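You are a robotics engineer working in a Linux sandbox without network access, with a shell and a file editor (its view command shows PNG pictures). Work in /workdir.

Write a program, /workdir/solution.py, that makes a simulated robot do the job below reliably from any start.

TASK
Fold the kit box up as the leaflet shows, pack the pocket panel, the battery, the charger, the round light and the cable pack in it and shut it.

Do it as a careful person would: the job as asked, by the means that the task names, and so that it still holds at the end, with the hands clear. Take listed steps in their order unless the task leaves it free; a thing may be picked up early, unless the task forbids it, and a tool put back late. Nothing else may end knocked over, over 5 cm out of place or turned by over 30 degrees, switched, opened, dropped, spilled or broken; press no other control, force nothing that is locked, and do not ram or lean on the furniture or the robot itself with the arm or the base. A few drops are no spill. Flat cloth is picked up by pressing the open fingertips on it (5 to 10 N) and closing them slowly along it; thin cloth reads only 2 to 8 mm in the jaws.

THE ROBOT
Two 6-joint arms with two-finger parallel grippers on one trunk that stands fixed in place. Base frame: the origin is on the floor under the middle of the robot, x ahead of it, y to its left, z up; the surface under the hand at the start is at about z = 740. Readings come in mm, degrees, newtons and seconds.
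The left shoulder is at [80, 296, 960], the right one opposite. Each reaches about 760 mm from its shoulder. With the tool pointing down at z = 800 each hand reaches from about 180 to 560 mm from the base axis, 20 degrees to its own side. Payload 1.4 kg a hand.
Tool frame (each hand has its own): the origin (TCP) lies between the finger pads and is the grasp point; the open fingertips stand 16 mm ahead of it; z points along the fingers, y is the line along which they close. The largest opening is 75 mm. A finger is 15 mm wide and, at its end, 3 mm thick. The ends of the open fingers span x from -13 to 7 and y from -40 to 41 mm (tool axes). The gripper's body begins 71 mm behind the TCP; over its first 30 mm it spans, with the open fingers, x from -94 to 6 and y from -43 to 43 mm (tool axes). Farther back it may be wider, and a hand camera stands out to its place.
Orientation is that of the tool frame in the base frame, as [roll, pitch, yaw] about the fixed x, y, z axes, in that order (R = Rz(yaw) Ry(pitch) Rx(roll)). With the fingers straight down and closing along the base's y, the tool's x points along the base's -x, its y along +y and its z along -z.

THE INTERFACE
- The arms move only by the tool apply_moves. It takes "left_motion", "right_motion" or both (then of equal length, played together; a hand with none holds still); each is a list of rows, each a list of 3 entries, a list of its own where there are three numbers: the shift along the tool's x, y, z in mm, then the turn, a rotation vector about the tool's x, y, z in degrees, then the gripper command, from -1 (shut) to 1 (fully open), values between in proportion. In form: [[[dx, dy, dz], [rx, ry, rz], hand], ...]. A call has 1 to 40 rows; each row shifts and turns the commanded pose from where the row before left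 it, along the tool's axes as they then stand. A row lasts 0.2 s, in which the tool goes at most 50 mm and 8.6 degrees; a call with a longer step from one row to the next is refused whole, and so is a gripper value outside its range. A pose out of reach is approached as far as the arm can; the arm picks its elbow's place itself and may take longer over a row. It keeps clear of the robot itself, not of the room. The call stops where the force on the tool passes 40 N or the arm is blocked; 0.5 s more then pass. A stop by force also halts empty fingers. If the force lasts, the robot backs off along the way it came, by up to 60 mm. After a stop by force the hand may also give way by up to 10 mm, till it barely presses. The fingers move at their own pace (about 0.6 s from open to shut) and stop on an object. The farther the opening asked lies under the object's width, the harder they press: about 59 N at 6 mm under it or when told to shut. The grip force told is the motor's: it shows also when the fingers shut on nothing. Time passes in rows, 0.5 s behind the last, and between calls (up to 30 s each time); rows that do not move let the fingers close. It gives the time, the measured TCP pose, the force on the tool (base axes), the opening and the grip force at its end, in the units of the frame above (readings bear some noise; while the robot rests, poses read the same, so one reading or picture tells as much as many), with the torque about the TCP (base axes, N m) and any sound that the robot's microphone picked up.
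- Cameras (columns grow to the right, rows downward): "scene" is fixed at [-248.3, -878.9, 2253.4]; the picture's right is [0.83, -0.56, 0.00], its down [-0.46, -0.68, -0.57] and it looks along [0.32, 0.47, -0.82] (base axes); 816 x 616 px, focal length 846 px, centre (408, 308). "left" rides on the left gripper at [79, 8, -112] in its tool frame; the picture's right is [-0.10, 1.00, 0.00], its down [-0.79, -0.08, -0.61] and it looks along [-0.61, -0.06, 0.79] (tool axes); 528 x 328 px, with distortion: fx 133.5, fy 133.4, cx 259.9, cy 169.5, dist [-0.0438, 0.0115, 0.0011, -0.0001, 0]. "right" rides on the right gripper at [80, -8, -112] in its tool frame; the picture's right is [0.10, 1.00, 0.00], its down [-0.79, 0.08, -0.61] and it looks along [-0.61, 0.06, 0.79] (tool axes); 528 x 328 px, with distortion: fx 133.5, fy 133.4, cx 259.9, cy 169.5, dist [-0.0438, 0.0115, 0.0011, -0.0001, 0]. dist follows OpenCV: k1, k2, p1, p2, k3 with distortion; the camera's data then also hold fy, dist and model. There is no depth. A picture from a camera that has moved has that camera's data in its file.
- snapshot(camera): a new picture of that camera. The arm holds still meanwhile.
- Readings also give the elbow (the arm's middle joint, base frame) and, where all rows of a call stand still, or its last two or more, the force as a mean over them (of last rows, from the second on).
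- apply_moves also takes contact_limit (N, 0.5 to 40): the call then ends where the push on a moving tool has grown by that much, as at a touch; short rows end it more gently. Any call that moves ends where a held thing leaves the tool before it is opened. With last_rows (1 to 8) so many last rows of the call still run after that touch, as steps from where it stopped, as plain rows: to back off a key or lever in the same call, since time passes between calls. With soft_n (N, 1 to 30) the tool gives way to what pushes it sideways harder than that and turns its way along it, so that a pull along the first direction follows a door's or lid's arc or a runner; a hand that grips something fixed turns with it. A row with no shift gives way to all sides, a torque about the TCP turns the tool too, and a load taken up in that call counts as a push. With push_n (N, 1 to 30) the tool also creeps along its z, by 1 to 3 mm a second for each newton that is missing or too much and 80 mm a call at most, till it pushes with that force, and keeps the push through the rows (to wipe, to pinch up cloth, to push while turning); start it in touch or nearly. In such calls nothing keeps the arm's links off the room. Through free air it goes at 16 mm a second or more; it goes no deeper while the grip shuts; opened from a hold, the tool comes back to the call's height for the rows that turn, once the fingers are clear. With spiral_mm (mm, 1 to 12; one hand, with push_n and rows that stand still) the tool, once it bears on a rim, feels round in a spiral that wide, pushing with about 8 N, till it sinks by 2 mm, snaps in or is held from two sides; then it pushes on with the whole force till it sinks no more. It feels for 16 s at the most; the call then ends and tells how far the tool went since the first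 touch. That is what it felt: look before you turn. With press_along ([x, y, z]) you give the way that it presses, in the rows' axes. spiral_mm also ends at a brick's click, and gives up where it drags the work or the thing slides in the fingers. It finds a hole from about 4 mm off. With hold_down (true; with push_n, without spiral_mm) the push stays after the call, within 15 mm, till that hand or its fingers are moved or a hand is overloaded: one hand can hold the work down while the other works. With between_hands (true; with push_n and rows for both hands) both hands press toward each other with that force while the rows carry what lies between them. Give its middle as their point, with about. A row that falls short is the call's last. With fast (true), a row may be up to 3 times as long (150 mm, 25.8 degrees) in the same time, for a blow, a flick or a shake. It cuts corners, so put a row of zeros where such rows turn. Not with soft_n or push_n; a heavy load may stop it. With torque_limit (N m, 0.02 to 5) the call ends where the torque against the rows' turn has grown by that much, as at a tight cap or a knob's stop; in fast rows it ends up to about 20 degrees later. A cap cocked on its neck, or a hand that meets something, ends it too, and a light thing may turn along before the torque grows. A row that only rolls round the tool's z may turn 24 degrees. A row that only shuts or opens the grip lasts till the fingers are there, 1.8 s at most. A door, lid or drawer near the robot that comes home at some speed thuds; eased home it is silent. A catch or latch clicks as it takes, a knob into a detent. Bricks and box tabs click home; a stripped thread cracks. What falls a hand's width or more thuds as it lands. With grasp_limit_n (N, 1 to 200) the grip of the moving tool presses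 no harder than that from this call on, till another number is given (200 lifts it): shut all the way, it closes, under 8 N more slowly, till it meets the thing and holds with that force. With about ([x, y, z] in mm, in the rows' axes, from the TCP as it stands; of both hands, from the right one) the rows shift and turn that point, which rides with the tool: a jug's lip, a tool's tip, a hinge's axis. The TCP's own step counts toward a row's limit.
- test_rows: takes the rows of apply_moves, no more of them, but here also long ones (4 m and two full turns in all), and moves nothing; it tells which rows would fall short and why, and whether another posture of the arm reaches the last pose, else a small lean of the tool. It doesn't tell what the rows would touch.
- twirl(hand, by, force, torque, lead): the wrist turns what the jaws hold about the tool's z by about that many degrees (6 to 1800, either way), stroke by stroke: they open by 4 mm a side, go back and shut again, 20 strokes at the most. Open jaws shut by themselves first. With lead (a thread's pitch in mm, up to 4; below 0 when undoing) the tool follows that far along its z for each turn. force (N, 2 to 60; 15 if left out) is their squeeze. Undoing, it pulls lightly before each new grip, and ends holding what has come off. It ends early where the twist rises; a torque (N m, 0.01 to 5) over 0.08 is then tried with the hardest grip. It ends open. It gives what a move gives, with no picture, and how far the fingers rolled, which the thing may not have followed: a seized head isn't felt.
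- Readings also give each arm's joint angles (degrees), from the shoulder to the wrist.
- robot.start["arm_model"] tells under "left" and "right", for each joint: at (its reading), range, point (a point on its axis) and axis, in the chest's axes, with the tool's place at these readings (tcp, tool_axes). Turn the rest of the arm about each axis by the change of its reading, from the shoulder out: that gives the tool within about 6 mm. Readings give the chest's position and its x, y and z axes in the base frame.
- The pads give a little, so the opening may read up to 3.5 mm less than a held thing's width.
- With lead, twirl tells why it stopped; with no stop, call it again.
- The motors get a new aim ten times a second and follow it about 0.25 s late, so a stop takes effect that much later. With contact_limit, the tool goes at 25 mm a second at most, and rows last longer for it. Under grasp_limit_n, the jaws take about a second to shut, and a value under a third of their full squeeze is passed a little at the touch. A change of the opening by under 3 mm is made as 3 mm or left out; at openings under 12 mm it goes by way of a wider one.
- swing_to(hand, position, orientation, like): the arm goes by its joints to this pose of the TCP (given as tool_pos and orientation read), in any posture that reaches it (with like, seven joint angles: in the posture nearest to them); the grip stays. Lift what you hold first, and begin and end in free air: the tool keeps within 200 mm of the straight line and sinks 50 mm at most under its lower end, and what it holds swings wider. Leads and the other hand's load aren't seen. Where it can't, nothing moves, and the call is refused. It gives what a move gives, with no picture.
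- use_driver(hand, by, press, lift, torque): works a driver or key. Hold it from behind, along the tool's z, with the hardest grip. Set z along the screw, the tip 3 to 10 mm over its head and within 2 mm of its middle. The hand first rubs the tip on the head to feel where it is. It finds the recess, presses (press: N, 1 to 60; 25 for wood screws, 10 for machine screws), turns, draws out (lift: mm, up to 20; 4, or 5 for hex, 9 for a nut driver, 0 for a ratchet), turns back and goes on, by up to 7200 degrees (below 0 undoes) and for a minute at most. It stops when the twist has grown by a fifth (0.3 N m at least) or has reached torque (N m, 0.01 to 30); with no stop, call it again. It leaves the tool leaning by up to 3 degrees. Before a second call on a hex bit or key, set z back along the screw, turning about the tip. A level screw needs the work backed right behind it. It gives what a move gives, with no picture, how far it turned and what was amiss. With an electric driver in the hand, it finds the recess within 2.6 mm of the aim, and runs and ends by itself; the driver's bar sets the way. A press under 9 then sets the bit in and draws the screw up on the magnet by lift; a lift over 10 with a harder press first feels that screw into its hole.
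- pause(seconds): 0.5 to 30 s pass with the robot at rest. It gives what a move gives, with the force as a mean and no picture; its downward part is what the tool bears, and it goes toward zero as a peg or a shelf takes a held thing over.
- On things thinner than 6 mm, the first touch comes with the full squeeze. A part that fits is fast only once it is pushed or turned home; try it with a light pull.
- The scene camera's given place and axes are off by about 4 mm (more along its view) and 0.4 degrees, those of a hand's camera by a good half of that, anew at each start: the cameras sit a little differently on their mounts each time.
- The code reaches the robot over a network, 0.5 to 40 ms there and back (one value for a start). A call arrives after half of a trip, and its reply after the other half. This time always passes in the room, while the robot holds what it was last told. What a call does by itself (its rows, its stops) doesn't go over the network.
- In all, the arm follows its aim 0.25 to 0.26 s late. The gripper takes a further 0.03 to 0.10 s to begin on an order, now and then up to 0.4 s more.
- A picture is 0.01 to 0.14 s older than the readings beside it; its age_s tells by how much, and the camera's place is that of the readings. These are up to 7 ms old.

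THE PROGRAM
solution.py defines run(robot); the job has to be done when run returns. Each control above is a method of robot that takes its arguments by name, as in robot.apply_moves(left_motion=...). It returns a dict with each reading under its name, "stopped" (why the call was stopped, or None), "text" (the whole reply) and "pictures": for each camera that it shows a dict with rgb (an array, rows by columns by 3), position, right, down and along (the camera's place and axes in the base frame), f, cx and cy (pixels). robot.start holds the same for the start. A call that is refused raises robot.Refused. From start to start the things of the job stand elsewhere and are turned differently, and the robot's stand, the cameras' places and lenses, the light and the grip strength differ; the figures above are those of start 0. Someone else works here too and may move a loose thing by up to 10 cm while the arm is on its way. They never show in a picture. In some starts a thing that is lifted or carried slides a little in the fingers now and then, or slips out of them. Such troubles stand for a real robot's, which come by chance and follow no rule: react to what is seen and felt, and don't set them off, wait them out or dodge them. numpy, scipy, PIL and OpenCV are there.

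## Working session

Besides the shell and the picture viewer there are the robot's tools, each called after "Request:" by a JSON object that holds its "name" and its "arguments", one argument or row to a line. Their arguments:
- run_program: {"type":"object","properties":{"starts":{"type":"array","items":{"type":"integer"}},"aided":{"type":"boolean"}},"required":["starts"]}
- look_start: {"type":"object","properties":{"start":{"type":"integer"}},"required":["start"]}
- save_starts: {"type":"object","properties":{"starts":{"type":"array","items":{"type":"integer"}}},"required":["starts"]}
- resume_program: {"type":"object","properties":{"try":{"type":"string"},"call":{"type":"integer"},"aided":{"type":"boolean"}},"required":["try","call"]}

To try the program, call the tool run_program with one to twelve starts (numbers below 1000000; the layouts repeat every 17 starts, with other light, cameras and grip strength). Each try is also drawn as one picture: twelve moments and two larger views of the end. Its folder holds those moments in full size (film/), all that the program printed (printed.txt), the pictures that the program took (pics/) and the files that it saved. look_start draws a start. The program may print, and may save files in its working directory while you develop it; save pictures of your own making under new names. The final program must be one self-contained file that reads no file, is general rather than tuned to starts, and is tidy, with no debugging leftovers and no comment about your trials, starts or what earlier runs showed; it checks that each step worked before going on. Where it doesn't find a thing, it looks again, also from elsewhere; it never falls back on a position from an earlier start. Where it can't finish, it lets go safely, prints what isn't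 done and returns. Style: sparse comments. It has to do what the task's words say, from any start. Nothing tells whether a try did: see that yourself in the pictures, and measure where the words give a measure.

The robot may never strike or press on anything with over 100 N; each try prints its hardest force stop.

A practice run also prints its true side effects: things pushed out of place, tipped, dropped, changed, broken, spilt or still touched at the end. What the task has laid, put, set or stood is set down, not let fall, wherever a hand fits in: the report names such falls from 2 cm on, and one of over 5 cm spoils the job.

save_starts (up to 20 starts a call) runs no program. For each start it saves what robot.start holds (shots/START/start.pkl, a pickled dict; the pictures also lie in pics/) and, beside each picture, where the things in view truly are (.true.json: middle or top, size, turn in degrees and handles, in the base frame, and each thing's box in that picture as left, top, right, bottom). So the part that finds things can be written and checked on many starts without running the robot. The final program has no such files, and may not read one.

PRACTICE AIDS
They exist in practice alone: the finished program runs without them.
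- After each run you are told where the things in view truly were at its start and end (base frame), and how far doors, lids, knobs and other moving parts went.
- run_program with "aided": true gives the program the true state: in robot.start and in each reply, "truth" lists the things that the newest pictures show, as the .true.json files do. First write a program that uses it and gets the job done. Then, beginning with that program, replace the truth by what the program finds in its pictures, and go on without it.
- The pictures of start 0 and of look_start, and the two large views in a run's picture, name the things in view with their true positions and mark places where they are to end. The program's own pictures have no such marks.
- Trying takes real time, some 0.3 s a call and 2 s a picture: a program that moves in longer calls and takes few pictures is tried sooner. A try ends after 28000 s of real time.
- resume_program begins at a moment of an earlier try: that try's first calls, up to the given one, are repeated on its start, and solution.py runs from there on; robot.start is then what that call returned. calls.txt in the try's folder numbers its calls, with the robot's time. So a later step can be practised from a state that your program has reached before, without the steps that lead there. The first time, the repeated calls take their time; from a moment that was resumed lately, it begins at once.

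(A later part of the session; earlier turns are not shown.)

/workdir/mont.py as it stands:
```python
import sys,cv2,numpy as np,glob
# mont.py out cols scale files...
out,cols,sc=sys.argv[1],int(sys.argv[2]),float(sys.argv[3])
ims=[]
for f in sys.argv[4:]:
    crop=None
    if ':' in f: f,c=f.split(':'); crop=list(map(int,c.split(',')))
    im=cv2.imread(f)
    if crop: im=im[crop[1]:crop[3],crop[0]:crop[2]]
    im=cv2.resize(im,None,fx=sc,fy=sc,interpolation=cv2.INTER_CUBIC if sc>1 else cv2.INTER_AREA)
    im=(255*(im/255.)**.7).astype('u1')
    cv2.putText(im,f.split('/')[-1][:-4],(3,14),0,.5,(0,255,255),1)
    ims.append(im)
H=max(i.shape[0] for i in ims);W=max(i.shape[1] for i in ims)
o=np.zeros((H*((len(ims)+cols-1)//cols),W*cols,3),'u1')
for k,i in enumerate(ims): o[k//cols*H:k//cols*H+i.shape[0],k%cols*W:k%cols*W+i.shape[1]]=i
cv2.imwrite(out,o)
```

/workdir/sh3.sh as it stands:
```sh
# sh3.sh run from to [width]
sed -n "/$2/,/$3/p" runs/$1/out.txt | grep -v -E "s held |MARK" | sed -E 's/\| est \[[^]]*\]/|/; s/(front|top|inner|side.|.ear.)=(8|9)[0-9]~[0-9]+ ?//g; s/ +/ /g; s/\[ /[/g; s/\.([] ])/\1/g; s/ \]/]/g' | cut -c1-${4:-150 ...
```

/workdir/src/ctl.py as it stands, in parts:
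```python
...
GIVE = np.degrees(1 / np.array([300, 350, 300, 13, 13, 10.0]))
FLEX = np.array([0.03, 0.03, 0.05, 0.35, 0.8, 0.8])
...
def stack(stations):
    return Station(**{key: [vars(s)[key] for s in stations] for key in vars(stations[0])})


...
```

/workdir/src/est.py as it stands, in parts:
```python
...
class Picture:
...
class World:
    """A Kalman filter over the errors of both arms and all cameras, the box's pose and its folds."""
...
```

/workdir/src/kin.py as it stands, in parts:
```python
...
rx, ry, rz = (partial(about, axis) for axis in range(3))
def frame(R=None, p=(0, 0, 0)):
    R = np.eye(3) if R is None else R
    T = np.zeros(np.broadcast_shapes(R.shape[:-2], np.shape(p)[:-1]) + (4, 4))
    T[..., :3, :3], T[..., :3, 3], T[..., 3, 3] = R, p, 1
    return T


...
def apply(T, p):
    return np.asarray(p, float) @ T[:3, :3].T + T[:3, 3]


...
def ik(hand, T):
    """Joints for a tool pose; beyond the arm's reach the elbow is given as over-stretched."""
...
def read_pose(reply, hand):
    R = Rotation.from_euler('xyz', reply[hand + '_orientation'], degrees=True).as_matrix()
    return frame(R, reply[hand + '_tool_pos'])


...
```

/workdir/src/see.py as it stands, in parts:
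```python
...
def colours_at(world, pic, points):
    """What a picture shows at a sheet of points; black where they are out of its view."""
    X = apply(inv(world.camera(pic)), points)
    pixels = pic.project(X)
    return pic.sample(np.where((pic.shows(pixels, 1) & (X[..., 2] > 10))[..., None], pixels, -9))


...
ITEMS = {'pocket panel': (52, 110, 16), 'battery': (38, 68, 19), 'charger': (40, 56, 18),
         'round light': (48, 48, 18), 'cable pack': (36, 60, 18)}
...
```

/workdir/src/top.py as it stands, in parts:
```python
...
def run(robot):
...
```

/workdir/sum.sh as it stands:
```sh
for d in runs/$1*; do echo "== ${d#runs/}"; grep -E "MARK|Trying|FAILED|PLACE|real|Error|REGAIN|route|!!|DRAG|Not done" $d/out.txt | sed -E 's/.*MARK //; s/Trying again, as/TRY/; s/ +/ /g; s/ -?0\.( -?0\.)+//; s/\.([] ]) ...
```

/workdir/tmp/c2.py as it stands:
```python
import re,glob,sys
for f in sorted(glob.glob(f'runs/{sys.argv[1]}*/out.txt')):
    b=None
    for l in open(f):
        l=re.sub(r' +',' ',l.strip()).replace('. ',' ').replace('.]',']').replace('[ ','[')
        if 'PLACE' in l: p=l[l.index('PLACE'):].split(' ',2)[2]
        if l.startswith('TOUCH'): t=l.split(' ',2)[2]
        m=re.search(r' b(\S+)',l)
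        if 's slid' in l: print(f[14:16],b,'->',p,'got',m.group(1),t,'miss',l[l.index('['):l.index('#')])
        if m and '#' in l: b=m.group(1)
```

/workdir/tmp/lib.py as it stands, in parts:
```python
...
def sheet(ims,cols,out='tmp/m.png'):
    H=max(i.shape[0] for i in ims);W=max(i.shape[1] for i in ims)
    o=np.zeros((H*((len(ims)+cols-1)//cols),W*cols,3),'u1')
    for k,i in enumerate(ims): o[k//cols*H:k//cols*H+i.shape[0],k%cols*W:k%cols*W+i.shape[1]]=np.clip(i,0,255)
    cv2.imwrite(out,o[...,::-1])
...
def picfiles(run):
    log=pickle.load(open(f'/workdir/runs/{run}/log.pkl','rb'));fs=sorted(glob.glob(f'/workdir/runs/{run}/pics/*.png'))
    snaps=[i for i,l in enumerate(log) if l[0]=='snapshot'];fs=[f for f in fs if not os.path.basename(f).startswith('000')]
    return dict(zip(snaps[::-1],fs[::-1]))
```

Request:
{"name": "run_program", "arguments": {
  "starts": [51,52,54,56,58,63],
  "aided": true
}}

```text
start 51: the program ran to its end; ended at 676 s after 260 calls; force stops 0; side effects: none; picture: runs/058_start51/film.png
truly, at the start (base frame, mm): kit box middle [368.0, 102.0, 741.0], turned 153.0 degrees; pocket panel middle [482.0, -249.0, 748.0], turned -173.0 degrees; kit box inside top [367.0, 101.0, 743.0], turned 153.0 degrees; battery middle [308.0, -423.0, 749.0], turned 58.0 degrees; charger middle [416.0, 481.0, 749.0], turned -90.0 degrees; round light middle [271.0, 492.0, 749.0], turned -163.0 degrees; cable pack middle [471.0, 375.0, 749.0], turned 19.0 degrees; kit box lid flap middle [212.0, -200.0, 741.0], turned to 0.0 degrees (shut 90.0, open 0.0); kit box left lid wing middle [365.0, -160.0, 741.0], turned to 0.0 degrees (shut 90.0, open 0.0); kit box lid middle [262.0, -103.0, 741.0], turned to -0.0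 degrees (shut 90.0, open 0.0); kit box right front ear middle [308.0, 265.0, 741.0], turned to -0.0 degrees (shut 90.0, open 0.0); kit box left back ear middle [428.0, -61.0, 741.0], turned to 0.0 degrees (shut 90.0, open 0.0); kit box right lid wing middle [156.0, -52.0, 741.0], turned to 0.0 degrees (shut 90.0, open 0.0); kit box back wall middle [314.0, -3.0, 741.0], turned to -0.0 degrees (shut 90.0, open 0.0)
truly, at the end (base frame, mm): kit box middle [373.0, -10.0, 741.0], turned 151.0 degrees; pocket panel middle [482.0, -249.0, 748.0], turned -173.0 degrees; kit box inside top [373.0, -11.0, 743.0], turned 151.0 degrees; battery middle [308.0, -423.0, 749.0], turned 58.0 degrees; charger middle [416.0, 481.0, 749.0], turned -90.0 degrees; round light middle [271.0, 492.0, 749.0], turned -163.0 degrees; cable pack middle [471.0, 375.0, 749.0], turned 19.0 degrees; kit box right front ear middle [354.0, 106.0, 769.0], turned to 84.8 degrees (shut 90.0, open 0.0); kit box left back ear middle [394.0, -127.0, 771.0], turned to 80.7 degrees (shut 90.0, open 0.0); kit box lid middle [261.0, -211.0, 742.0], turned to -0.0 degrees (shut 90.0, open 0.0); kit box inner wall middle [440.0, 110.0, 790.0], turned to 64.5 degrees (shut 90.0, open 0.0); kit box back wall middle [316.0, -113.0, 742.0], turned to 0.0 degrees (shut 90.0, open 0.0); kit box right side middle [284.0, 41.0, 768.0], turned to 87.7 degrees (shut 90.0, open 0.0); kit box left lid wing middle [362.0, -272.0, 742.0], turned to 0.1 degrees (shut 90.0, open 0.0); kit box right back ear middle [267.0, -49.0, 769.0], turned to 94.3 degrees (shut 90.0, open 0.0); kit box wall top middle [443.0, 116.0, 763.0], turned to 25.5 degrees (shut 90.0, open 0.0)
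truly, parts that move: kit box lid flap turns from 90 (shut) to 0 (open) degrees: 0 at the start, 0 to 0.1 on the way, 0.1 at the end; kit box left lid wing turns from 90 (shut) to 0 (open) degrees: 0 at the start, 0 to 0.2 on the way, 0.1 at the end; kit box lid turns from 90 (shut) to 0 (open) degrees: -0 at the start, -0.2 to 1.2 on the way, -0 at the end; kit box right front ear turns from 90 (shut) to 0 (open) degrees: -0 at the start, -45 to 149.6 on the way, 84.8 at the end; kit box left back ear turns from 90 (shut) to 0 (open) degrees: 0 at the start, -28 to 137.8 on the way, 80.7 at the end; kit box right lid wing turns from 90 (shut) to 0 (open) degrees: 0 at the start, 0 to 0 on the way, 0 at the end; kit box back wall turns from 90 (shut) to 0 (open) degrees: -0 at the start, -1.5 to 0.2 on the way, 0 at the end; kit box right side turns from 90 (shut) to 0 (open) degrees: 0 at the start, 0 to 151.1 on the way, 87.7 at the end

start 52: the program ran to its end; ended at 760 s after 383 calls; force stops 1, the hardest at 40 N; side effects: none; picture: runs/058_start52/film.png
truly, at the start (base frame, mm): kit box middle [459.0, 45.0, 741.0], turned 162.0 degrees; pocket panel middle [685.0, -296.0, 748.0], turned -27.0 degrees; kit box inside top [459.0, 43.0, 743.0], turned 162.0 degrees; battery middle [479.0, -503.0, 749.0], turned 75.0 degrees; charger middle [672.0, 298.0, 749.0], turned 32.0 degrees; round light middle [516.0, 393.0, 749.0], turned 165.0 degrees; cable pack middle [565.0, 468.0, 749.0], turned 86.0 degrees; kit box right front ear middle [375.0, 197.0, 741.0], turned to -0.0 degrees (shut 90.0, open 0.0); kit box right side middle [338.0, 85.0, 741.0], turned to 0.0 degrees (shut 90.0, open 0.0); kit box front wall middle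 [497.0, 157.0, 741.0], turned to -0.0 degrees (shut 90.0, open 0.0); kit box wall top middle [506.0, 186.0, 741.0], turned to -0.0 degrees (shut 90.0, open 0.0); kit box inner wall middle [515.0, 214.0, 741.0], turned to -0.0 degrees (shut 90.0, open 0.0); kit box right back ear middle [301.0, -26.0, 741.0], turned to 0.0 degrees (shut 90.0, open 0.0); kit box lid flap middle [352.0, -277.0, 741.0], turned to 0.0 degrees (shut 90.0, open 0.0); kit box back wall middle [422.0, -67.0, 741.0], turned to -0.0 degrees (shut 90.0, open 0.0); kit box left front ear middle [618.0, 116.0, 741.0], turned to -0.0 degrees (shut 90.0, open 0.0)
truly, at the end (base frame, mm): kit box middle [429.0, 77.0, 741.0], turned -172.0 degrees; pocket panel middle [569.0, -296.0, 748.0], turned -27.0 degrees; kit box inside top [429.0, 76.0, 743.0], turned -172.0 degrees; battery middle [479.0, -503.0, 749.0], turned 75.0 degrees; charger middle [672.0, 298.0, 749.0], turned 32.0 degrees; round light middle [516.0, 393.0, 749.0], turned 165.0 degrees; cable pack middle [565.0, 468.0, 749.0], turned 86.0 degrees; kit box lid flap middle [468.0, -188.0, 896.0], turned to 65.0 degrees (shut 90.0, open 0.0); kit box left lid wing middle [552.0, -102.0, 839.0], turned to 94.5 degrees (shut 90.0, open 0.0); kit box lid middle [459.0, -126.0, 821.0], turned to 10.9 degrees (shut 90.0, open 0.0); kit box right lid wing middle [363.0, -130.0, 839.0], turned to 93.4 degrees (shut 90.0, open 0.0); kit box back wall middle [446.0, -36.0, 754.0], turned to 27.9 degrees (shut 90.0, open 0.0); kit box left back ear middle [514.0, 2.0, 769.0], turned to 92.9 degrees (shut 90.0, open 0.0); kit box wall top middle [416.0, 165.0, 795.0], turned to 86.6 degrees (shut 90.0, open 0.0); kit box front wall middle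 [415.0, 168.0, 768.0], turned to 89.5 degrees (shut 90.0, open 0.0); kit box inner wall middle [416.0, 161.0, 769.0], turned to 92.6 degrees (shut 90.0, open 0.0)
truly, parts that move: kit box right front ear turns from 90 (shut) to 0 (open) degrees: -0 at the start, -34.1 to 149.4 on the way, 89.6 at the end; kit box right side turns from 90 (shut) to 0 (open) degrees: 0 at the start, 0 to 148.2 on the way, 89.6 at the end; kit box front wall turns from 90 (shut) to 0 (open) degrees: -0 at the start, -0.2 to 90.5 on the way, 89.5 at the end; kit box wall top turns from 90 (shut) to 0 (open) degrees: -0 at the start, -0.3 to 97.8 on the way, 86.6 at the end; kit box inner wall turns from 90 (shut) to 0 (open) degrees: -0 at the start, -0 to 109.2 on the way, 92.6 at the end; kit box right back ear turns from 90 (shut) to 0 (open) degrees: 0 at the start, -34.1 to 159.8 on the way, 94.7 at the end; kit box lid flap turns from 90 (shut) to 0 (open) degrees: 0 at the start, 0 to 114.1 on the way, 65 at the end; kit box back wall turns from 90 (shut) to 0 (open) degrees: -0 at the start, -0.6 to 82.7 on the way, 27.9 at the end

start 54: the program ran to its end; ended at 575 s after 246 calls; force stops 3, the hardest at 40 N; side effects: none; picture: runs/058_start54/film.png
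truly, at the start (base frame, mm): kit box middle [418.0, 99.0, 741.0], turned 176.0 degrees; pocket panel middle [614.0, -240.0, 748.0], turned 37.0 degrees; kit box inside top [418.0, 97.0, 743.0], turned 176.0 degrees; battery middle [360.0, -354.0, 749.0], turned -117.0 degrees; charger middle [642.0, 182.0, 749.0], turned -112.0 degrees; round light middle [500.0, 467.0, 749.0], turned 55.0 degrees; cable pack middle [312.0, 369.0, 749.0], turned -174.0 degrees; kit box right lid wing middle [285.0, -127.0, 741.0], turned to 0.0 degrees (shut 90.0, open 0.0); kit box right back ear middle [282.0, -10.0, 741.0], turned to 0.0 degrees (shut 90.0, open 0.0); kit box lid middle [402.0, -132.0, 741.0], turned to 0.0 degrees (shut 90.0, open 0.0); kit box back wall middle [410.0, -19.0, 741.0], turned to -0.0 degrees (shut 90.0, open 0.0); kit box lid flap middle [395.0, -240.0, 741.0], turned to 0.0 degrees (shut 90.0, open 0.0); kit box right front ear middle [298.0, 225.0, 741.0], turned to -0.0 degrees (shut 90.0, open 0.0); kit box right side middle [290.0, 107.0, 741.0], turned to 0.0 degrees (shut 90.0, open 0.0); kit box front wall middle [426.0, 217.0, 741.0], turned to -0.0 degrees (shut 90.0, open 0.0); kit box wall top middle [428.0, 247.0, 741.0], turned to -0.0 degrees (shut 90.0, open 0.0)
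truly, at the end (base frame, mm): kit box middle [333.0, 69.0, 741.0], turned -166.0 degrees; pocket panel middle [368.0, 43.0, 751.0], turned 104.0 degrees; kit box inside top [333.0, 68.0, 743.0], turned -166.0 degrees; battery middle [284.0, 22.0, 752.0], turned 15.0 degrees; charger middle [629.0, 185.0, 749.0], turned -114.0 degrees; round light middle [500.0, 467.0, 749.0], turned 55.0 degrees; cable pack middle [312.0, 369.0, 749.0], turned -174.0 degrees; kit box left side middle [431.0, 95.0, 768.0], turned to 88.8 degrees (shut 90.0, open 0.0); leaflet middle [802.0, 67.0, 873.0], turned -88.0 degrees; kit box left back ear middle [424.0, 4.0, 769.0], turned to 94.6 degrees (shut 90.0, open 0.0); kit box lid flap middle [396.0, -177.0, 911.0], turned to 66.0 degrees (shut 90.0, open 0.0); kit box inner wall middle [312.0, 152.0, 769.0], turned to 96.6 degrees (shut 90.0, open 0.0); kit box wall top middle [311.0, 155.0, 795.0], turned to 82.6 degrees (shut 90.0, open 0.0); kit box front wall middle [310.0, 158.0, 768.0], turned to 89.5 degrees (shut 90.0, open 0.0); kit box left lid wing middle [473.0, -87.0, 849.0], turned to 90.0 degrees (shut 90.0, open 0.0); kit box right lid wing middle [286.0, -135.0, 849.0], turned to 93.6 degrees (shut 90.0, open 0.0)
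truly, parts that move: kit box right lid wing turns from 90 (shut) to 0 (open) degrees: 0 at the start, 0 to 158.6 on the way, 93.6 at the end; kit box right back ear turns from 90 (shut) to 0 (open) degrees: 0 at the start, -28.3 to 159.8 on the way, 94.7 at the end; kit box lid turns from 90 (shut) to 0 (open) degrees: 0 at the start, -0.1 to 17.3 on the way, 6 at the end; kit box back wall turns from 90 (shut) to 0 (open) degrees: -0 at the start, -1.1 to 90.6 on the way, 36.4 at the end; kit box lid flap turns from 90 (shut) to 0 (open) degrees: 0 at the start, 0 to 115.4 on the way, 66 at the end; kit box right front ear turns from 90 (shut) to 0 (open) degrees: -0 at the start, -28.3 to 149.6 on the way, 89.6 at the end; kit box right side turns from 90 (shut) to 0 (open) degrees: 0 at the start, 0 to 147.2 on the way, 88.8 at the end; kit box front wall turns from 90 (shut) to 0 (open) degrees: -0 at the start, -0.4 to 90.5 on the way, 89.5 at the end

start 56: the program ran to its end; ended at 894 s after 338 calls; force stops 0; side effects: none; picture: runs/058_start56/film.png
truly, at the start (base frame, mm): kit box middle [312.0, -6.0, 741.0], turned -177.0 degrees; pocket panel middle [521.0, -407.0, 748.0], turned -94.0 degrees; kit box inside top [312.0, -8.0, 743.0], turned -177.0 degrees; battery middle [522.0, -518.0, 749.0], turned -165.0 degrees; charger middle [213.0, 313.0, 749.0], turned -4.0 degrees; round light middle [395.0, 323.0, 749.0], turned -27.0 degrees; cable pack middle [290.0, 366.0, 749.0], turned -3.0 degrees; kit box front wall middle [306.0, 112.0, 741.0], turned to -0.0 degrees (shut 90.0, open 0.0); kit box wall top middle [305.0, 142.0, 741.0], turned to -0.0 degrees (shut 90.0, open 0.0); kit box inner wall middle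 [303.0, 171.0, 741.0], turned to -0.0 degrees (shut 90.0, open 0.0); kit box left front ear middle [434.0, 117.0, 741.0], turned to -0.0 degrees (shut 90.0, open 0.0); kit box right front ear middle [178.0, 105.0, 741.0], turned to -0.0 degrees (shut 90.0, open 0.0); kit box back wall middle [318.0, -124.0, 741.0], turned to -0.0 degrees (shut 90.0, open 0.0); kit box left side middle [440.0, 0.0, 741.0], turned to 0.0 degrees (shut 90.0, open 0.0); kit box right side middle [184.0, -12.0, 741.0], turned to 0.0 degrees (shut 90.0, open 0.0); kit box lid middle [323.0, -237.0, 741.0], turned to 0.0 degrees (shut 90.0, open 0.0)
truly, at the end (base frame, mm): kit box middle [381.0, 69.0, 741.0], turned 179.0 degrees; pocket panel middle [407.0, 34.0, 751.0], turned -92.0 degrees; kit box inside top [381.0, 68.0, 743.0], turned 179.0 degrees; battery middle [322.0, 35.0, 752.0], turned -1.0 degrees; charger middle [438.0, 103.0, 752.0], turned 179.0 degrees; round light middle [329.0, 106.0, 752.0], turned 8.0 degrees; cable pack middle [385.0, 103.0, 752.0], turned 179.0 degrees; kit box wall top middle [383.0, 158.0, 795.0], turned to 82.4 degrees (shut 90.0, open 0.0); kit box front wall middle [383.0, 161.0, 768.0], turned to 89.5 degrees (shut 90.0, open 0.0); kit box lid middle [378.0, -56.0, 868.0], turned to 41.7 degrees (shut 90.0, open 0.0); kit box lid flap middle [378.0, -35.0, 963.0], turned to 66.0 degrees (shut 90.0, open 0.0); kit box right side middle [279.0, 72.0, 768.0], turned to 89.3 degrees (shut 90.0, open 0.0); kit box right lid wing middle [283.0, -33.0, 871.0], turned to 94.3 degrees (shut 90.0, open 0.0); kit box left lid wing middle [474.0, -38.0, 871.0], turned to 94.1 degrees (shut 90.0, open 0.0); kit box back wall middle [378.0, -40.0,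 762.0], turned to 48.9 degrees (shut 90.0, open 0.0); kit box left side middle [483.0, 67.0, 768.0], turned to 88.8 degrees (shut 90.0, open 0.0)
truly, parts that move: kit box front wall turns from 90 (shut) to 0 (open) degrees: -0 at the start, -4.2 to 90.5 on the way, 89.5 at the end; kit box wall top turns from 90 (shut) to 0 (open) degrees: -0 at the start, -0.2 to 98.1 on the way, 82.4 at the end; kit box inner wall turns from 90 (shut) to 0 (open) degrees: -0 at the start, -0 to 108.4 on the way, 96.8 at the end; kit box left front ear turns from 90 (shut) to 0 (open) degrees: -0 at the start, -27.9 to 149.7 on the way, 89.6 at the end; kit box right front ear turns from 90 (shut) to 0 (open) degrees: -0 at the start, -28.5 to 149.8 on the way, 89.6 at the end; kit box back wall turns from 90 (shut) to 0 (open) degrees: -0 at the start, -0.6 to 90.6 on the way, 48.9 at the end; kit box left side turns from 90 (shut) to 0 (open) degrees: 0 at the start, 0 to 146.7 on the way, 88.8 at the end; kit box right side turns from 90 (shut) to 0 (open) degrees: 0 at the start, 0 to 147 on the way, 89.3 at the end

start 58: the program ran to its end; ended at 747 s after 318 calls; force stops 0; side effects: none; picture: runs/058_start58/film.png
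truly, at the start (base frame, mm): kit box middle [473.0, 50.0, 741.0], turned 179.0 degrees; pocket panel middle [641.0, -399.0, 748.0], turned 122.0 degrees; kit box inside top [473.0, 48.0, 743.0], turned 179.0 degrees; battery middle [412.0, -360.0, 749.0], turned -60.0 degrees; charger middle [467.0, 505.0, 749.0], turned 126.0 degrees; round light middle [622.0, 303.0, 749.0], turned -10.0 degrees; cable pack middle [352.0, 330.0, 749.0], turned -107.0 degrees; kit box right front ear middle [348.0, 170.0, 741.0], turned to -0.0 degrees (shut 90.0, open 0.0); kit box right back ear middle [343.0, -65.0, 741.0], turned to 0.0 degrees (shut 90.0, open 0.0); kit box inner wall middle [477.0, 227.0, 741.0], turned to -0.0 degrees (shut 90.0, open 0.0); kit box wall top middle [477.0, 198.0, 741.0], turned to -0.0 degrees (shut 90.0, open 0.0); kit box right lid wing middle [350.0, -182.0, 741.0], turned to 0.0 degrees (shut 90.0, open 0.0); kit box right side middle [345.0, 53.0, 741.0], turned to 0.0 degrees (shut 90.0, open 0.0); kit box front wall middle [476.0, 168.0, 741.0], turned to -0.0 degrees (shut 90.0, open 0.0); kit box back wall middle [471.0, -68.0, 741.0], turned to -0.0 degrees (shut 90.0, open 0.0); kit box lid middle [468.0, -181.0, 741.0], turned to 0.0 degrees (shut 90.0, open 0.0)
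truly, at the end (base frame, mm): kit box middle [381.0, 71.0, 741.0], turned -173.0 degrees; kit box inside top [381.0, 69.0, 743.0], turned -173.0 degrees; kit box wall top middle [370.0, 158.0, 795.0], turned to 88.0 degrees (shut 90.0, open 0.0); kit box front wall middle [370.0, 162.0, 768.0], turned to 89.5 degrees (shut 90.0, open 0.0); kit box lid flap middle [371.0, 150.0, 772.0], turned to 87.2 degrees (shut 90.0, open 0.0); kit box lid middle [382.0, 64.0, 794.0], turned to 92.5 degrees (shut 90.0, open 0.0); kit box right lid wing middle [286.0, 55.0, 774.0], turned to 92.5 degrees (shut 90.0, open 0.0); kit box right side middle [280.0, 58.0, 768.0], turned to 89.3 degrees (shut 90.0, open 0.0); kit box left side middle [482.0, 83.0, 768.0], turned to 89.3 degrees (shut 90.0, open 0.0); kit box right back ear middle [320.0, -26.0, 768.0], turned to 89.5 degrees (shut 90.0, open 0.0); kit box back wall middle [392.0, -21.0, 768.0], turned to 87.6 degrees (shut 90.0, open 0.0)
truly, parts that move: kit box right front ear turns from 90 (shut) to 0 (open) degrees: -0 at the start, -28 to 149.6 on the way, 89.6 at the end; kit box right back ear turns from 90 (shut) to 0 (open) degrees: 0 at the start, -28 to 160 on the way, 89.5 at the end; kit box inner wall turns from 90 (shut) to 0 (open) degrees: -0 at the start, -0 to 109.5 on the way, 91.3 at the end; kit box wall top turns from 90 (shut) to 0 (open) degrees: -0 at the start, -0.3 to 98.1 on the way, 88 at the end; kit box right lid wing turns from 90 (shut) to 0 (open) degrees: 0 at the start, 0 to 159 on the way, 92.5 at the end; kit box right side turns from 90 (shut) to 0 (open) degrees: 0 at the start, 0 to 146.9 on the way, 89.3 at the end; kit box front wall turns from 90 (shut) to 0 (open) degrees: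 -0 at the start, -0 to 90.5 on the way, 89.5 at the end; kit box back wall turns from 90 (shut) to 0 (open) degrees: -0 at the start, -1 to 90.6 on the way, 87.6 at the end

start 63: the program ran to its end; ended at 810 s after 351 calls; force stops 0; side effects: none; picture: runs/058_start63/film.png
truly, at the start (base frame, mm): kit box middle [412.0, 143.0, 741.0], turned -178.0 degrees; pocket panel middle [402.0, -459.0, 748.0], turned 92.0 degrees; kit box inside top [413.0, 141.0, 743.0], turned -178.0 degrees; battery middle [360.0, -338.0, 749.0], turned -9.0 degrees; charger middle [332.0, 403.0, 749.0], turned 103.0 degrees; round light middle [311.0, 508.0, 749.0], turned 156.0 degrees; cable pack middle [667.0, 451.0, 749.0], turned -42.0 degrees; kit box right front ear middle [280.0, 255.0, 741.0], turned to -0.0 degrees (shut 90.0, open 0.0); kit box front wall middle [408.0, 261.0, 741.0], turned to -0.0 degrees (shut 90.0, open 0.0); kit box wall top middle [406.0, 291.0, 741.0], turned to -0.0 degrees (shut 90.0, open 0.0); kit box right side middle [284.0, 138.0, 741.0], turned to 0.0 degrees (shut 90.0, open 0.0); kit box inner wall middle [405.0, 320.0, 741.0], turned to -0.0 degrees (shut 90.0, open 0.0); kit box left front ear middle [536.0, 265.0, 741.0], turned to -0.0 degrees (shut 90.0, open 0.0); kit box right back ear middle [289.0, 20.0, 741.0], turned to 0.0 degrees (shut 90.0, open 0.0); kit box lid flap middle [426.0, -197.0, 741.0], turned to 0.0 degrees (shut 90.0, open 0.0); kit box back wall middle [417.0, 25.0, 741.0], turned to -0.0 degrees (shut 90.0, open 0.0)
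truly, at the end (base frame, mm): kit box middle [378.0, 134.0, 741.0], turned -179.0 degrees; kit box inside top [379.0, 132.0, 743.0], turned -179.0 degrees; kit box wall top middle [377.0, 223.0, 795.0], turned to 88.5 degrees (shut 90.0, open 0.0); kit box front wall middle [377.0, 226.0, 768.0], turned to 89.5 degrees (shut 90.0, open 0.0); kit box inner wall middle [377.0, 219.0, 769.0], turned to 90.8 degrees (shut 90.0, open 0.0); kit box lid flap middle [377.0, 214.0, 771.0], turned to 86.9 degrees (shut 90.0, open 0.0); kit box lid middle [379.0, 127.0, 794.0], turned to 92.9 degrees (shut 90.0, open 0.0); kit box right side middle [277.0, 132.0, 768.0], turned to 89.5 degrees (shut 90.0, open 0.0); kit box right lid wing middle [281.0, 128.0, 773.0], turned to 88.2 degrees (shut 90.0, open 0.0); kit box left side middle [480.0, 136.0, 768.0], turned to 89.4 degrees (shut 90.0, open 0.0); kit box back wall middle [380.0, 41.0, 768.0], turned to 87.7 degrees (shut 90.0, open 0.0)
truly, parts that move: kit box right front ear turns from 90 (shut) to 0 (open) degrees: -0 at the start, -29.5 to 149.9 on the way, 89.6 at the end; kit box front wall turns from 90 (shut) to 0 (open) degrees: -0 at the start, -0.1 to 90.5 on the way, 89.5 at the end; kit box wall top turns from 90 (shut) to 0 (open) degrees: -0 at the start, -0.3 to 98 on the way, 88.5 at the end; kit box right side turns from 90 (shut) to 0 (open) degrees: 0 at the start, 0 to 147.3 on the way, 89.5 at the end; kit box inner wall turns from 90 (shut) to 0 (open) degrees: -0 at the start, -0 to 110.4 on the way, 90.8 at the end; kit box left front ear turns from 90 (shut) to 0 (open) degrees: -0 at the start, -29.1 to 149.8 on the way, 89.6 at the end; kit box right back ear turns from 90 (shut) to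 0 (open) degrees: 0 at the start, -29.5 to 159.9 on the way, 89.5 at the end; kit box lid flap turns from 90 (shut) to 0 (open) degrees: 0 at the start, 0 to 113.5 on the way, 86.9 at the end
```

```bash
cd /workdir; sh sum.sh 058 1300
```

```text
== 058_start51
cal 20;TRY the finger slipped over the edge.;side+ 53;side- 73;fear+ 84;fear- 95;PLACE 2 [376 -10 -24];bear+ 115;bear- 126;bear- 137;TRY the tabs did not click into their slots.;route left False 0 0 [405 79 841];route cost 10.3;TRY the tabs did not click into their slots.;route left False 0 2 [404 74 841];route cost 7.4;TRY the tabs did not click into their slots.;route cost 6.3;TRY the tabs did not click into their slots.;route left False 0 2 [402 73 840];route cost 7.8;FAILED a step keeps failing ['do'];real 988 cpu 146;

== 058_start52
cal 20;!! 27 stopped in row 10 (right hand): the force on the tool passed its limit at 40 N (the readings are from after the stop); the commanded pose is now the measured one [];TRY a hand was held up.;side- 53;PLACE 2 [376 -50 0];TRY the finger slipped over the edge.;TRY the finger slipped over the edge.;TRY the finger slipped over the edge.;side+ 121;fear+ 132;fear- 143;bear+ 154;bear- 165;!! 179 stopped in row 8 (left hand): the held thing left the tool; the commanded pose is now the measured one [];front 187;wing+ 206;PLACE 2 [418 50 8];wing- 234;flap 252;back 267;DRAG right 6.7 [-120];pocket panel 271;pocket panel 273;route right False 31 -10 [ 341 -169 871];route cost 43.3;route right False 31 -14 [ 373 -266 876];route cost 66.4;route right False 0 -15 [ 374 -266 876];route cost 63.2;pocket panel 293;pocket panel 295;route right False 31 -10 [ 341 -169 871];route cost 43.3;route right False 31 -14 [ 373 -266 876];route cost 66.4;route right False 0 -14 [ 373 -266 876];route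 cost 60.1;pocket panel 315;pocket panel 317;route right False 31 -10 [ 341 -169 871];route cost 43.3;route right False 31 -14 [ 373 -266 876];route cost 66.4;route right False 0 -15 [ 374 -266 876];route cost 62.3;pocket panel 337;pocket panel 339;route right False 31 -10 [ 341 -169 871];route cost 43.3;

== 058_start54
cal 20;side+ 40;side- 60;fear+ 71;fear- 82;bear- 93;PLACE 2 [320 70 16];bear+ 113;front 138;wing+ 157;wing- 176;flap 194;back 209;DRAG right 3.3 [-103.9 -60 0 ];pocket panel 213;pocket panel 225;battery 237;!! 241 stopped in row 10 (left hand): the force on the tool passed its limit at 40 N (the readings are from after the stop); the commanded pose is now the measured one [];TRY a hand was held up.;!! 242 stopped in row 3 (left hand): the force on the tool passed its limit at 40 N (the readings are from after the stop); the commanded pose is now the measured one [];!! 246 stopped in row 3 (left hand): the force on the tool passed its limit at 40 N (the readings are from after the stop); the commanded pose is now the measured one [];FAILED an arm was held up on its way ['do', 'recover', 'travel'];real 895 cpu 121;

== 058_start56
cal 20;side+ 40;PLACE 4 [362 70 -16];PLACE 4 [362 70 -16];PLACE 4 [362 70 -16];side- 87;fear- 98;bear- 109;bear- 120;PLACE 0 [334 10 -8];fear+ 140;bear+ 151;front 172;wing+ 191;PLACE 5 [376 70 0];wing- 219;flap 237;back 252;pocket panel 264;battery 276;DRAG left 2.3 [103.9 -60 0 ];charger 280;charger 292;round light 304;cable pack 316;lid 338;real 1580 cpu 475;

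== 058_start58
cal 20;side- 40;PLACE 4 [376 50 8];PLACE 2 [376 70 -8];side+ 78;fear+ 89;fear- 100;bear+ 111;bear- 122;front 143;wing+ 162;PLACE 3 [376 70 8];PLACE 3 [376 70 8];wing- 199;flap 217;back 232;DRAG right 3.8 [-103.9 60 0 ];pocket panel 236;pocket panel 248;battery 260;charger 272;round light 284;cable pack 296;lid 318;real 1143 cpu 202;

== 058_start63
cal 20;side+ 40;side- 60;fear+ 71;fear- 82;bear- 93;PLACE 1 [390 70 -8];PLACE 1 [390 70 -8];bear+ 122;!! 136 stopped in row 8 (left hand): the held thing left the tool; the commanded pose is now the measured one [];front 144;wing+ 163;PLACE 3 [376 90 8];wing- 191;flap 209;back 224;pocket panel 236;route left True 0 0 [433 51 802];route cost 11.6;pocket panel 248;battery 260;charger 272;round light 284;route right False 31 -3 [ 341 -169 871];route cost 19.0;route right False 31 -12 [ 373 -266 876];route cost 52.1;route right False 0 -12 [ 374 -266 876];route cost 49.5;round light 304;DRAG left 5.0 [-80];cable pack 308;cable pack 320;REGAIN [0, 0] [190, 0] [377 136 2] [];TRY the box has moved.;lid 351;real 1322 cpu 281;
```

```bash
cd /workdir; python3 tmp/c2.py 058; sh sh3.sh 058_start56 "PLAN lid" "MARK lid" 190;  sh sh3.sh 058_start58 "PLAN lid" "MARK lid" 190; sh sh3.sh 058_start63 "PLAN lid" "MARK lid" 190
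```

```text
51 370,101,-28 -> [376 -10 -24] got 378,-13,-24 left [-101.5 -45 27.5] miss [0.6 -0.3 1.4] 
52 461,45,-18 -> [376 -50 0] got 386,-44,-1 left [-101.5 -45 27.5] miss [1.5 0.5 -0 ] 
52 390,-47,-1 -> [418 50 8] got 418,43,7 left [-101.5 -45 27.5] miss [-2.7 1.1 -1.4] 
54 419,100,-4 -> [320 70 16] got 333,66,14 left [-101.5 -45 27.5] miss [0.4 -0.3 0.4] 
56 311,-5,3 -> [362 70 -16] got 356,64,-14 left [101.5 0 27.5] miss [-0.9 -0.1 -0.7] 
56 356,64,-14 -> [362 70 -16] got 360,67,-15 left [101.5 0 27.5] miss [-0.6 -0.8 0.9] 
56 360,67,-15 -> [362 70 -16] got 361,67,-15 left [101.5 0 27.5] miss [-0.5 -1.2 0.6] 
56 361,67,-15 -> [334 10 -8] got 337,15,-8 right [-101.5 -45 27.5] miss [-0.3 0.5 -1.2] 
56 337,15,-8 -> [376 70 0] got 376,68,-1 right [-101.5 -45 27.5] miss [0.4 0.1 0.3] 
58 474,48,-1 -> [376 50 8] got 387,51,7 left [-101.5 -45 27.5] miss [0.3 1.1 -1 ] 
58 387,51,7 -> [376 70 -8] got 381,71,-7 left [-101.5 -45 27.5] miss [1.1 0 -0.4] 
58 381,71,-6 -> [376 70 8] got 379,70,6 left [-101.5 -45 27.5] miss [1.8 -0.7 0.3] 
58 379,70,6 -> [376 70 8] got 380,71,7 left [-101.5 -45 27.5] miss [2.3 -0 -0.4] 
63 412,143,2 -> [390 70 -8] got 396,78,-7 left [-101.5 -45 27.5] miss [1.3 -0.3 1 ] 
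63 396,78,-7 -> [390 70 -8] got 395,75,-7 left [-101.5 -45 27.5] miss [1.2 1.4 0.4] 
63 395,75,-7 -> [376 90 8] got 383,88,5 left [-101.5 -45 27.5] miss [-0.6 0.9 0.6] 
PLAN lid right -30 flip -1 lean 0 cost 0.6 [0 0.6 30 -30 89]
861s look [93, 0] #319 b381,69,-1 | back=39~1 lid=9~1 flap=62~1 wing+=92~1 wing-=93~0
864s hold [-0.1 1.1 0.7] #320 b381,69,-1 F [-0.2 0.9 0.9] w0
869s 50 [0 1.9 1.6] #321 b381,69,-1 BW=91 l=47 F [-1.5 -2.1 3.5] w0
874s look [189, 214] #326 b381,69,-1 l=63 | back=88~1 lid=64~1 flap=62~1 wing+=92~1 wing-=93~0
882s tucked [-0.2 0.3 0.5] [1.5 -0.7 0.5] #328 b381,69,-1 BW=88 l=80 lf=94 F [1 -1.3 4.1] w0
886s pressed [2.1 1.4 -0.1] #330 b381,69,-2 BW=81 l=56 lf=66 F [0.8 0 -0.4] w0
regain [79, 73] [84, 72] [378 67 -2] [('lid', 49)]
889s look [79, 73] #334 b381,69,-2 | back=88~1 lid=92~4 flap=88~3 wing+=92~2 wing-=93~1
regain [115, 0, 96] [115, 0, 104] [379 69 -2] [('lid', -18)]
894s look [115, 0, 96] #338 b381,69,-1 BW=49 l=42 | back=88~3 lid=92~5 flap=88~4 wing+=92~3 wing-=93~3
PLAN lid right -30 flip -1 lean 0 cost 0.6 [0 0.6 30 -30 89]
714s look [149, 0] #299 b381,71,7 | back=36~0 lid=14~1 flap=63~1 wing+=94~1 wing-=92~1
717s hold [-0.7 -2.4 1] #300 b381,71,7 F [-1.3 1.1 0] w0
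722s 50 [0.2 1.1 2.4] #301 b381,71,7 BW=91 l=46 F [-1 -0.6 3.4] w0
728s look [221, 158] #306 b381,71,7 l=62 | back=91~1 lid=61~1 flap=64~1 wing+=94~1 wing-=92~1
736s tucked [-1.7 -1 -0.4] [-0.3 1.6 1.2] #308 b381,71,7 BW=87 l=81 lf=92 rbe=89 F [1.4 -0.4 5.2] w0
740s pressed [-1.2 0.9 -0.4] #310 b381,71,7 l=92 lf=87 F [1.8 0.4 -0.6] w0
743s look [239, 238] #314 b381,71,7 | back=87~1 lid=89~1 flap=88~3 wing+=94~1 wing-=92~1
747s look [291, 131, 295] #318 b381,71,7 | back=87~0 lid=90~0 flap=88~4 wing+=94~3 wing-=92~3
PLAN lid right -30 flip -1 lean 0 cost 0.6 [0 0.6 30 -30 89]
REGAIN [0, 0] [190, 0] [377 136 2] []
760s look [190, 0] #323 b378,135,2 l=4 | back=39~0 lid=8~1 flap=63~1 wing+=92~1 wing-=92~0
Trying again, as the box has moved.
768s look [239, 185, 157] #329 b378,135,2 BW=30 | back=34~2 lid=2~2 flap=66~3 wing+=92~1 wing-=88~2
PLAN lid right -30 flip -1 lean 0 cost 0.5 [0 0.5 15 -30 89]
776s look [203, 43] #332 b378,135,2 BW=32 | back=34~1 lid=2~1 flap=66~3 wing+=92~1 wing-=88~1
778s hold [1.8 1.3 -0.3] #333 b378,135,2 F [-0.4 -1.6 0.6] w0
784s 50 [0.6 1.9 1.2] #334 b378,135,2 BW=91 l=46 F [-1.8 -1.8 3.9] w0
790s look [218, 147] #339 b378,135,2 l=62 | back=90~1 lid=63~1 flap=67~3 wing+=92~1 wing-=87~1
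798s tucked [1.2 -0.6 0.1] [1 -1.5 -0] #341 b378,134,1 BW=87 l=82 lf=92 rbe=89 F [-2.9 -3.9 3.5] w0
803s pressed [1.3 0.9 -1.6] #343 b378,134,1 l=93 lf=87 F [-0.3 0.4 -1.4] w0
805s look [216, 275] #347 b378,134,1 | back=87~0 lid=91~0 flap=88~3 wing+=92~1 wing-=87~1
810s look [281, 67, 197] #351 b378,134,1 | back=88~1 lid=90~1 flap=88~4 wing+=92~3 wing-=87~3
```

```bash
cd /workdir; sed -n "/MARK back/,/MARK cable/p" runs/058_start63/out.txt | sed -E 's/\| est.*//; s/ +/ /g; s/ F \[.*\] / /; s/ b3[0-9,-]+//' | grep -v -E "look|route|^slid|MARK" | cut -c1-130 | awk 'NR<=12 || NR>=25'; echo; sed -n "/MARK flap/,/MARK pocket panel 295/p" runs/058_start52/out.txt | sed -E 's/\| est.*//; s/ +/ /g' | grep -v -E "route" | cut -c1-150
```

```text
GRIP pocket panel right 1.3 52 -12
pocke 0.53 568s sight [ 402. -461. 740. 92.] true [402.0, -459.0, 748.0] 92.0 #226 l=7 w75
571s around [ 0.4 -1.6 2.4] #227 w75
574s lifted [ 0.6 -1.2 -1.4] #228 w52
pocke 0.26 583s sight [404. 46. 811.3 86. ] true [412.0, 53.0, 812.0] 95.0 TILT1 #232 w51
588s laid [-0.1 -2. 0.3] [ 1.5 -1.8 7.8] #234 w51
pocke 0.52 591s sight [421. 53. 743. 96.] true [422.0, 54.0, 751.0] 95.0 #236 w75
GRIP pocket panel left 3.2 52 -24
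pocke 0.48 597s sight [437. 56. 743. 96.] true [422.0, 54.0, 751.0] 95.0 #238 w75
599s around [ 0.4 -0.4 0.8] #239 lbe=92 w75
603s lifted [-1.8 1.1 -2. ] #240 w52
pocke 0.3 608s sight [403. 53. 813.9 96. ] true [394.0, 51.0, 821.0] 94.0 #244 w52
655s lifted [ 0.5 -0.4 -1.6] #264 w39
charg 0.94 660s sight [433. 127. 812.4 4. ] true [436.0, 126.0, 823.0] 5.0 #268 w39
664s laid [ 0.7 -0.5 0.8] [-0.1 -1.1 -0. ] #270 w39
charg 0.98 668s sight [432. 125. 743. 4.] true [435.0, 126.0, 752.0] 5.0 #272 w75
GRIP round light left 0.0 48 0
round 0.43 672s sight [306. 509. 740. 173.] true [311.0, 508.0, 749.0] 156.0 #274 w75
675s around [ 1.1 0.7 -1.3] #275 w75
678s lifted [ 0. -0.2 -1.7] #276 w46
round 0.23 684s sight [325. 116. 812.1 170. ] true [327.0, 120.0, 822.0] 149.0 #280 w46
688s laid [ 0.5 -1.1 2. ] [ 0.6 -0.2 0.1] #282 w46
692s sight None true [324.0, 121.0, 752.0] 149.0 #284 w75
GRIP cable pack left 132.3 36 24
DRAG left 5.0 [-80. 0. 0.]
cable 0.93 724s sight [663. 452. 740. 139.] true [667.0, 451.0, 749.0] -42.0 #306 BW=26 rlw=88 w0
726s touch [-0.2 -1.9 1.3] #307 w0

MARK flap 252
PLAN back right [-30. -91.5] flip -1 lean 0 cost 4.4 [ 1.9 1.5 42. -30. -30. ]
569s look [189, 335] #255 b418,43,7 
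572s hold [-2.2 -0.3 -0.8] #256 b418,43,7 F [-0.3 0. -0.1] w75
574s down 0.4 #257 b418,43,7 F [-0.3 -1.4 12.7] w74
577s edge [-1.4 -0.5 -2. ] #258 b418,43,7 BW=4 l=5 F [-0.8 -4.8 -0.8] w75
584s edge [ 1.9 5.2 -1.3] #259 b418,43,7 BW=18 l=32 F [ 1.8 -0.4 -1.2] w75
589s rel #260 b418,43,7 BW=2 l=10 F [ 0.3 -0.5 0.5] w75
595s edge [ 0.2 3.9 -0.6] #261 b418,43,7 BW=23 l=29 F [ 3.9 -1.6 0.1] w75
599s 100 [ 0.5 -0.4 -1.8] #262 b418,43,7 BW=82 l=32 F [-2.5 -2.8 -0.8] w75
612s look [80, 300] #267 b418,43,7 BW=36 l=14 
MARK back 267
GRIP pocket panel right 256.3 52 -24
DRAG right 6.7 [-120. 0. 0.]
pocke 0.06 620s sight None true [685.0, -296.0, 748.0] -27.0 #269 b418,43,7 BW=31 l=12 F [-7.3 1.1 -0.2] w0
622s touch [ 1.4 -3.1 1.9] #270 b418,43,7 F [-0.9 1. 7.6] w0
MARK pocket panel 271
GRIP pocket panel right 2.7 52 -24
630s sight None true [569.0, -296.0, 748.0] -27.0 #273 b418,43,7 F [-5.8 1.9 0.3] w74
MARK pocket panel 273
pocke 0.41 MARK pocket panel 293
GRIP pocket panel right 2.7 52 -24
657s sight None true [569.0, -296.0, 748.0] -27.0 #295 b429,75,7 BW=29 F [-3.3 -0.1 0.9] w74
MARK pocket panel 295
```

```bash
cd /workdir; python3 -c "
exec(open('tmp/lib.py').read())
import subprocess
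p=picfiles('058_start52');q=picfiles('058_start63')
fs=[p[269],p[273],q[232],q[238],q[280],q[284]]
subprocess.run(['python3','mont.py','tmp/m.png','3','2.6']+[f+':160,60,360,220' for f in fs])
"
```

```text
(no output)
```

View /workdir/tmp/m.png

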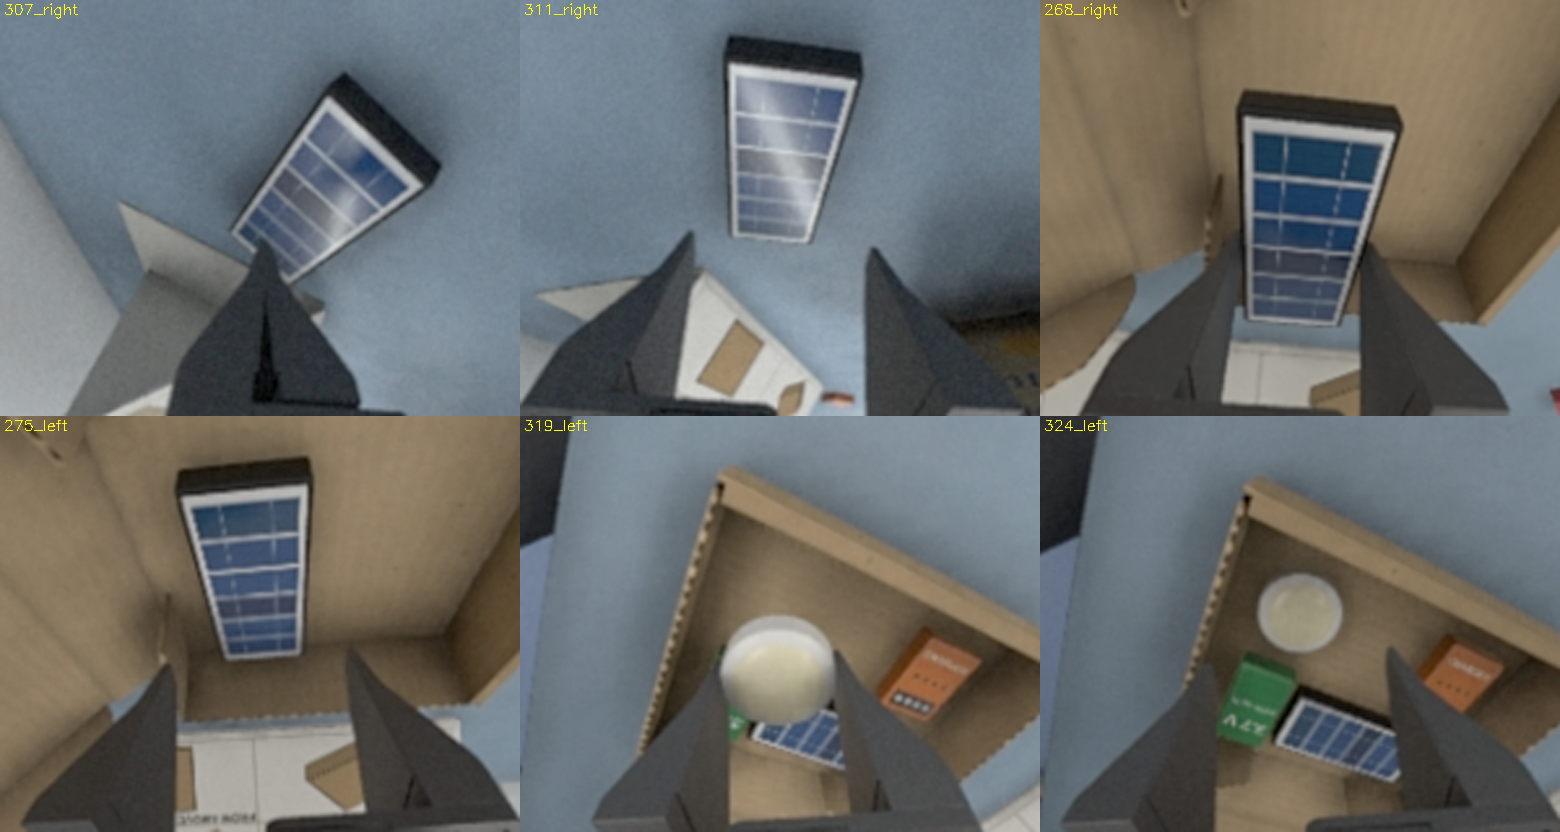

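```bash
cd /workdir; cat > tmp/mkset.py <<'EOF'
exec(open('tmp/lib.py').read())
import re,base64,zlib
from PIL import Image
out=[]
for d in sorted(glob.glob('runs/05[3-9]*')+glob.glob('runs/0[6-9]*')):
    try: txt=open(d+'/out.txt').read();marks=pickle.load(open(d+'/marks.pkl','rb'))
    except Exception: continue
    if ' sight ' not in txt: continue
    log=pickle.load(open(d+'/log.pkl','rb'));pf=picfiles(d[5:])
    ms=sorted((n,pickle.loads(zlib.decompress(base64.b64decode(s)))) for n,s in marks.values())
    for l in txt.split('\n'):
        if m:=re.search(r'GRIP (.*) (left|right)',l): name=m[1];kind='table'
        if ' lifted ' in l: kind='held'
        if ' laid ' in l: kind='box'
        if ' sight ' in l and (m:=re.search(r'true (\[.*?\]) (\S+).* #(\d+)',l)):
            n=int(m[3]);h=log[n][1]['camera'];st=min(ms,key=lambda a:abs(a[0]-n))[1]
            prev=next(log[i][2] for i in range(n,0,-1) if 'cmd' in log[i][2])
            q=ik(h,read_pose(prev,h));q=q-FLEX/GIVE*(ik(h,prev['cmd'][h])-q)
            data=dict(log[n][2]['pictures'][h],rgb=np.array(Image.open(pf[n]).convert('RGB')))
            out.append(dict(id=f'{d[5:8]}_{d[14:]}#{n}',name=name,kind=kind,h=h,q=q,data=data,x=st[0],tc=st[7]['table_colours'],top=st[7]['table_top'],true=np.array(eval(m[1])),yaw=float(m[2])))
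pickle.dump(out,open('tmp/sights.pkl','wb'));print(Counter((o['name'],o['kind']) for o in out))
EOF
python3 tmp/mkset.py; cat > tmp/v1.py <<'EOF'
exec(open('tmp/lib.py').read())
S=pickle.load(open('tmp/sights.pkl','rb'));ims=[]
for name,n in (('pocket panel',20),('round light',20)):
  for o in [o for o in S if o['name']==name][:n]:
    w=World();w.x=o['x'];pic=Picture(o['h'],o['data'],o['q'])
    span=np.arange(-70,71.);sh=apply(frame(rz(o['yaw']),o['true']),np.stack(np.meshgrid(span,span,[ITEMS[name][2]/2],indexing='ij'),-1)[:,:,0])
    c=colours_at(w,pic,sh);ims.append(c.astype('u1'))
    if name[0]=='r':
        r,l,b=np.log((np.median(c[62:78,62:78].reshape(-1,3),0)+3)/(o['tc'][o['h']]+3));print(o['kind'],round(r-l,2),round(b-l,2),round(l,2),end=' | ')
sheet(ims,10)
EOF
python3 tmp/v1.py
```

```text
Counter({('pocket panel', 'table'): 20, ('charger', 'table'): 10, ('pocket panel', 'held'): 9, ('pocket panel', 'box'): 9, ('cable pack', 'table'): 9, ('battery', 'table'): 8, ('battery', 'held'): 8, ('battery', 'box'): 8, ('charger', 'held'): 8, ('charger', 'box'): 8, ('round light', 'table'): 7, ('round light', 'held'): 7, ('round light', 'box'): 7, ('cable pack', 'held'): 7, ('cable pack', 'box'): 7})
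table 0.23 -0.34 0.29 | held 0.23 -0.35 0.06 | box 0.22 -0.34 0.32 | table 0.22 -0.33 0.27 | held 0.23 -0.35 0.01 | box 0.23 -0.33 0.32 | table 0.21 -0.32 0.39 | held 0.23 -0.34 0.02 | box 0.22 -0.34 0.31 | table 0.21 -0.31 0.47 | held 0.22 -0.34 0.23 | box 0.22 -0.34 0.39 | table 0.22 -0.32 0.49 | held 0.24 -0.34 0.14 | box 0.23 -0.35 0.26 | table 0.21 -0.32 0.4 | held 0.22 -0.33 -0.06 | box 0.22 -0.32 0.25 | table 0.21 -0.33 0.32 | held 0.23 -0.34 0.21 | 
```

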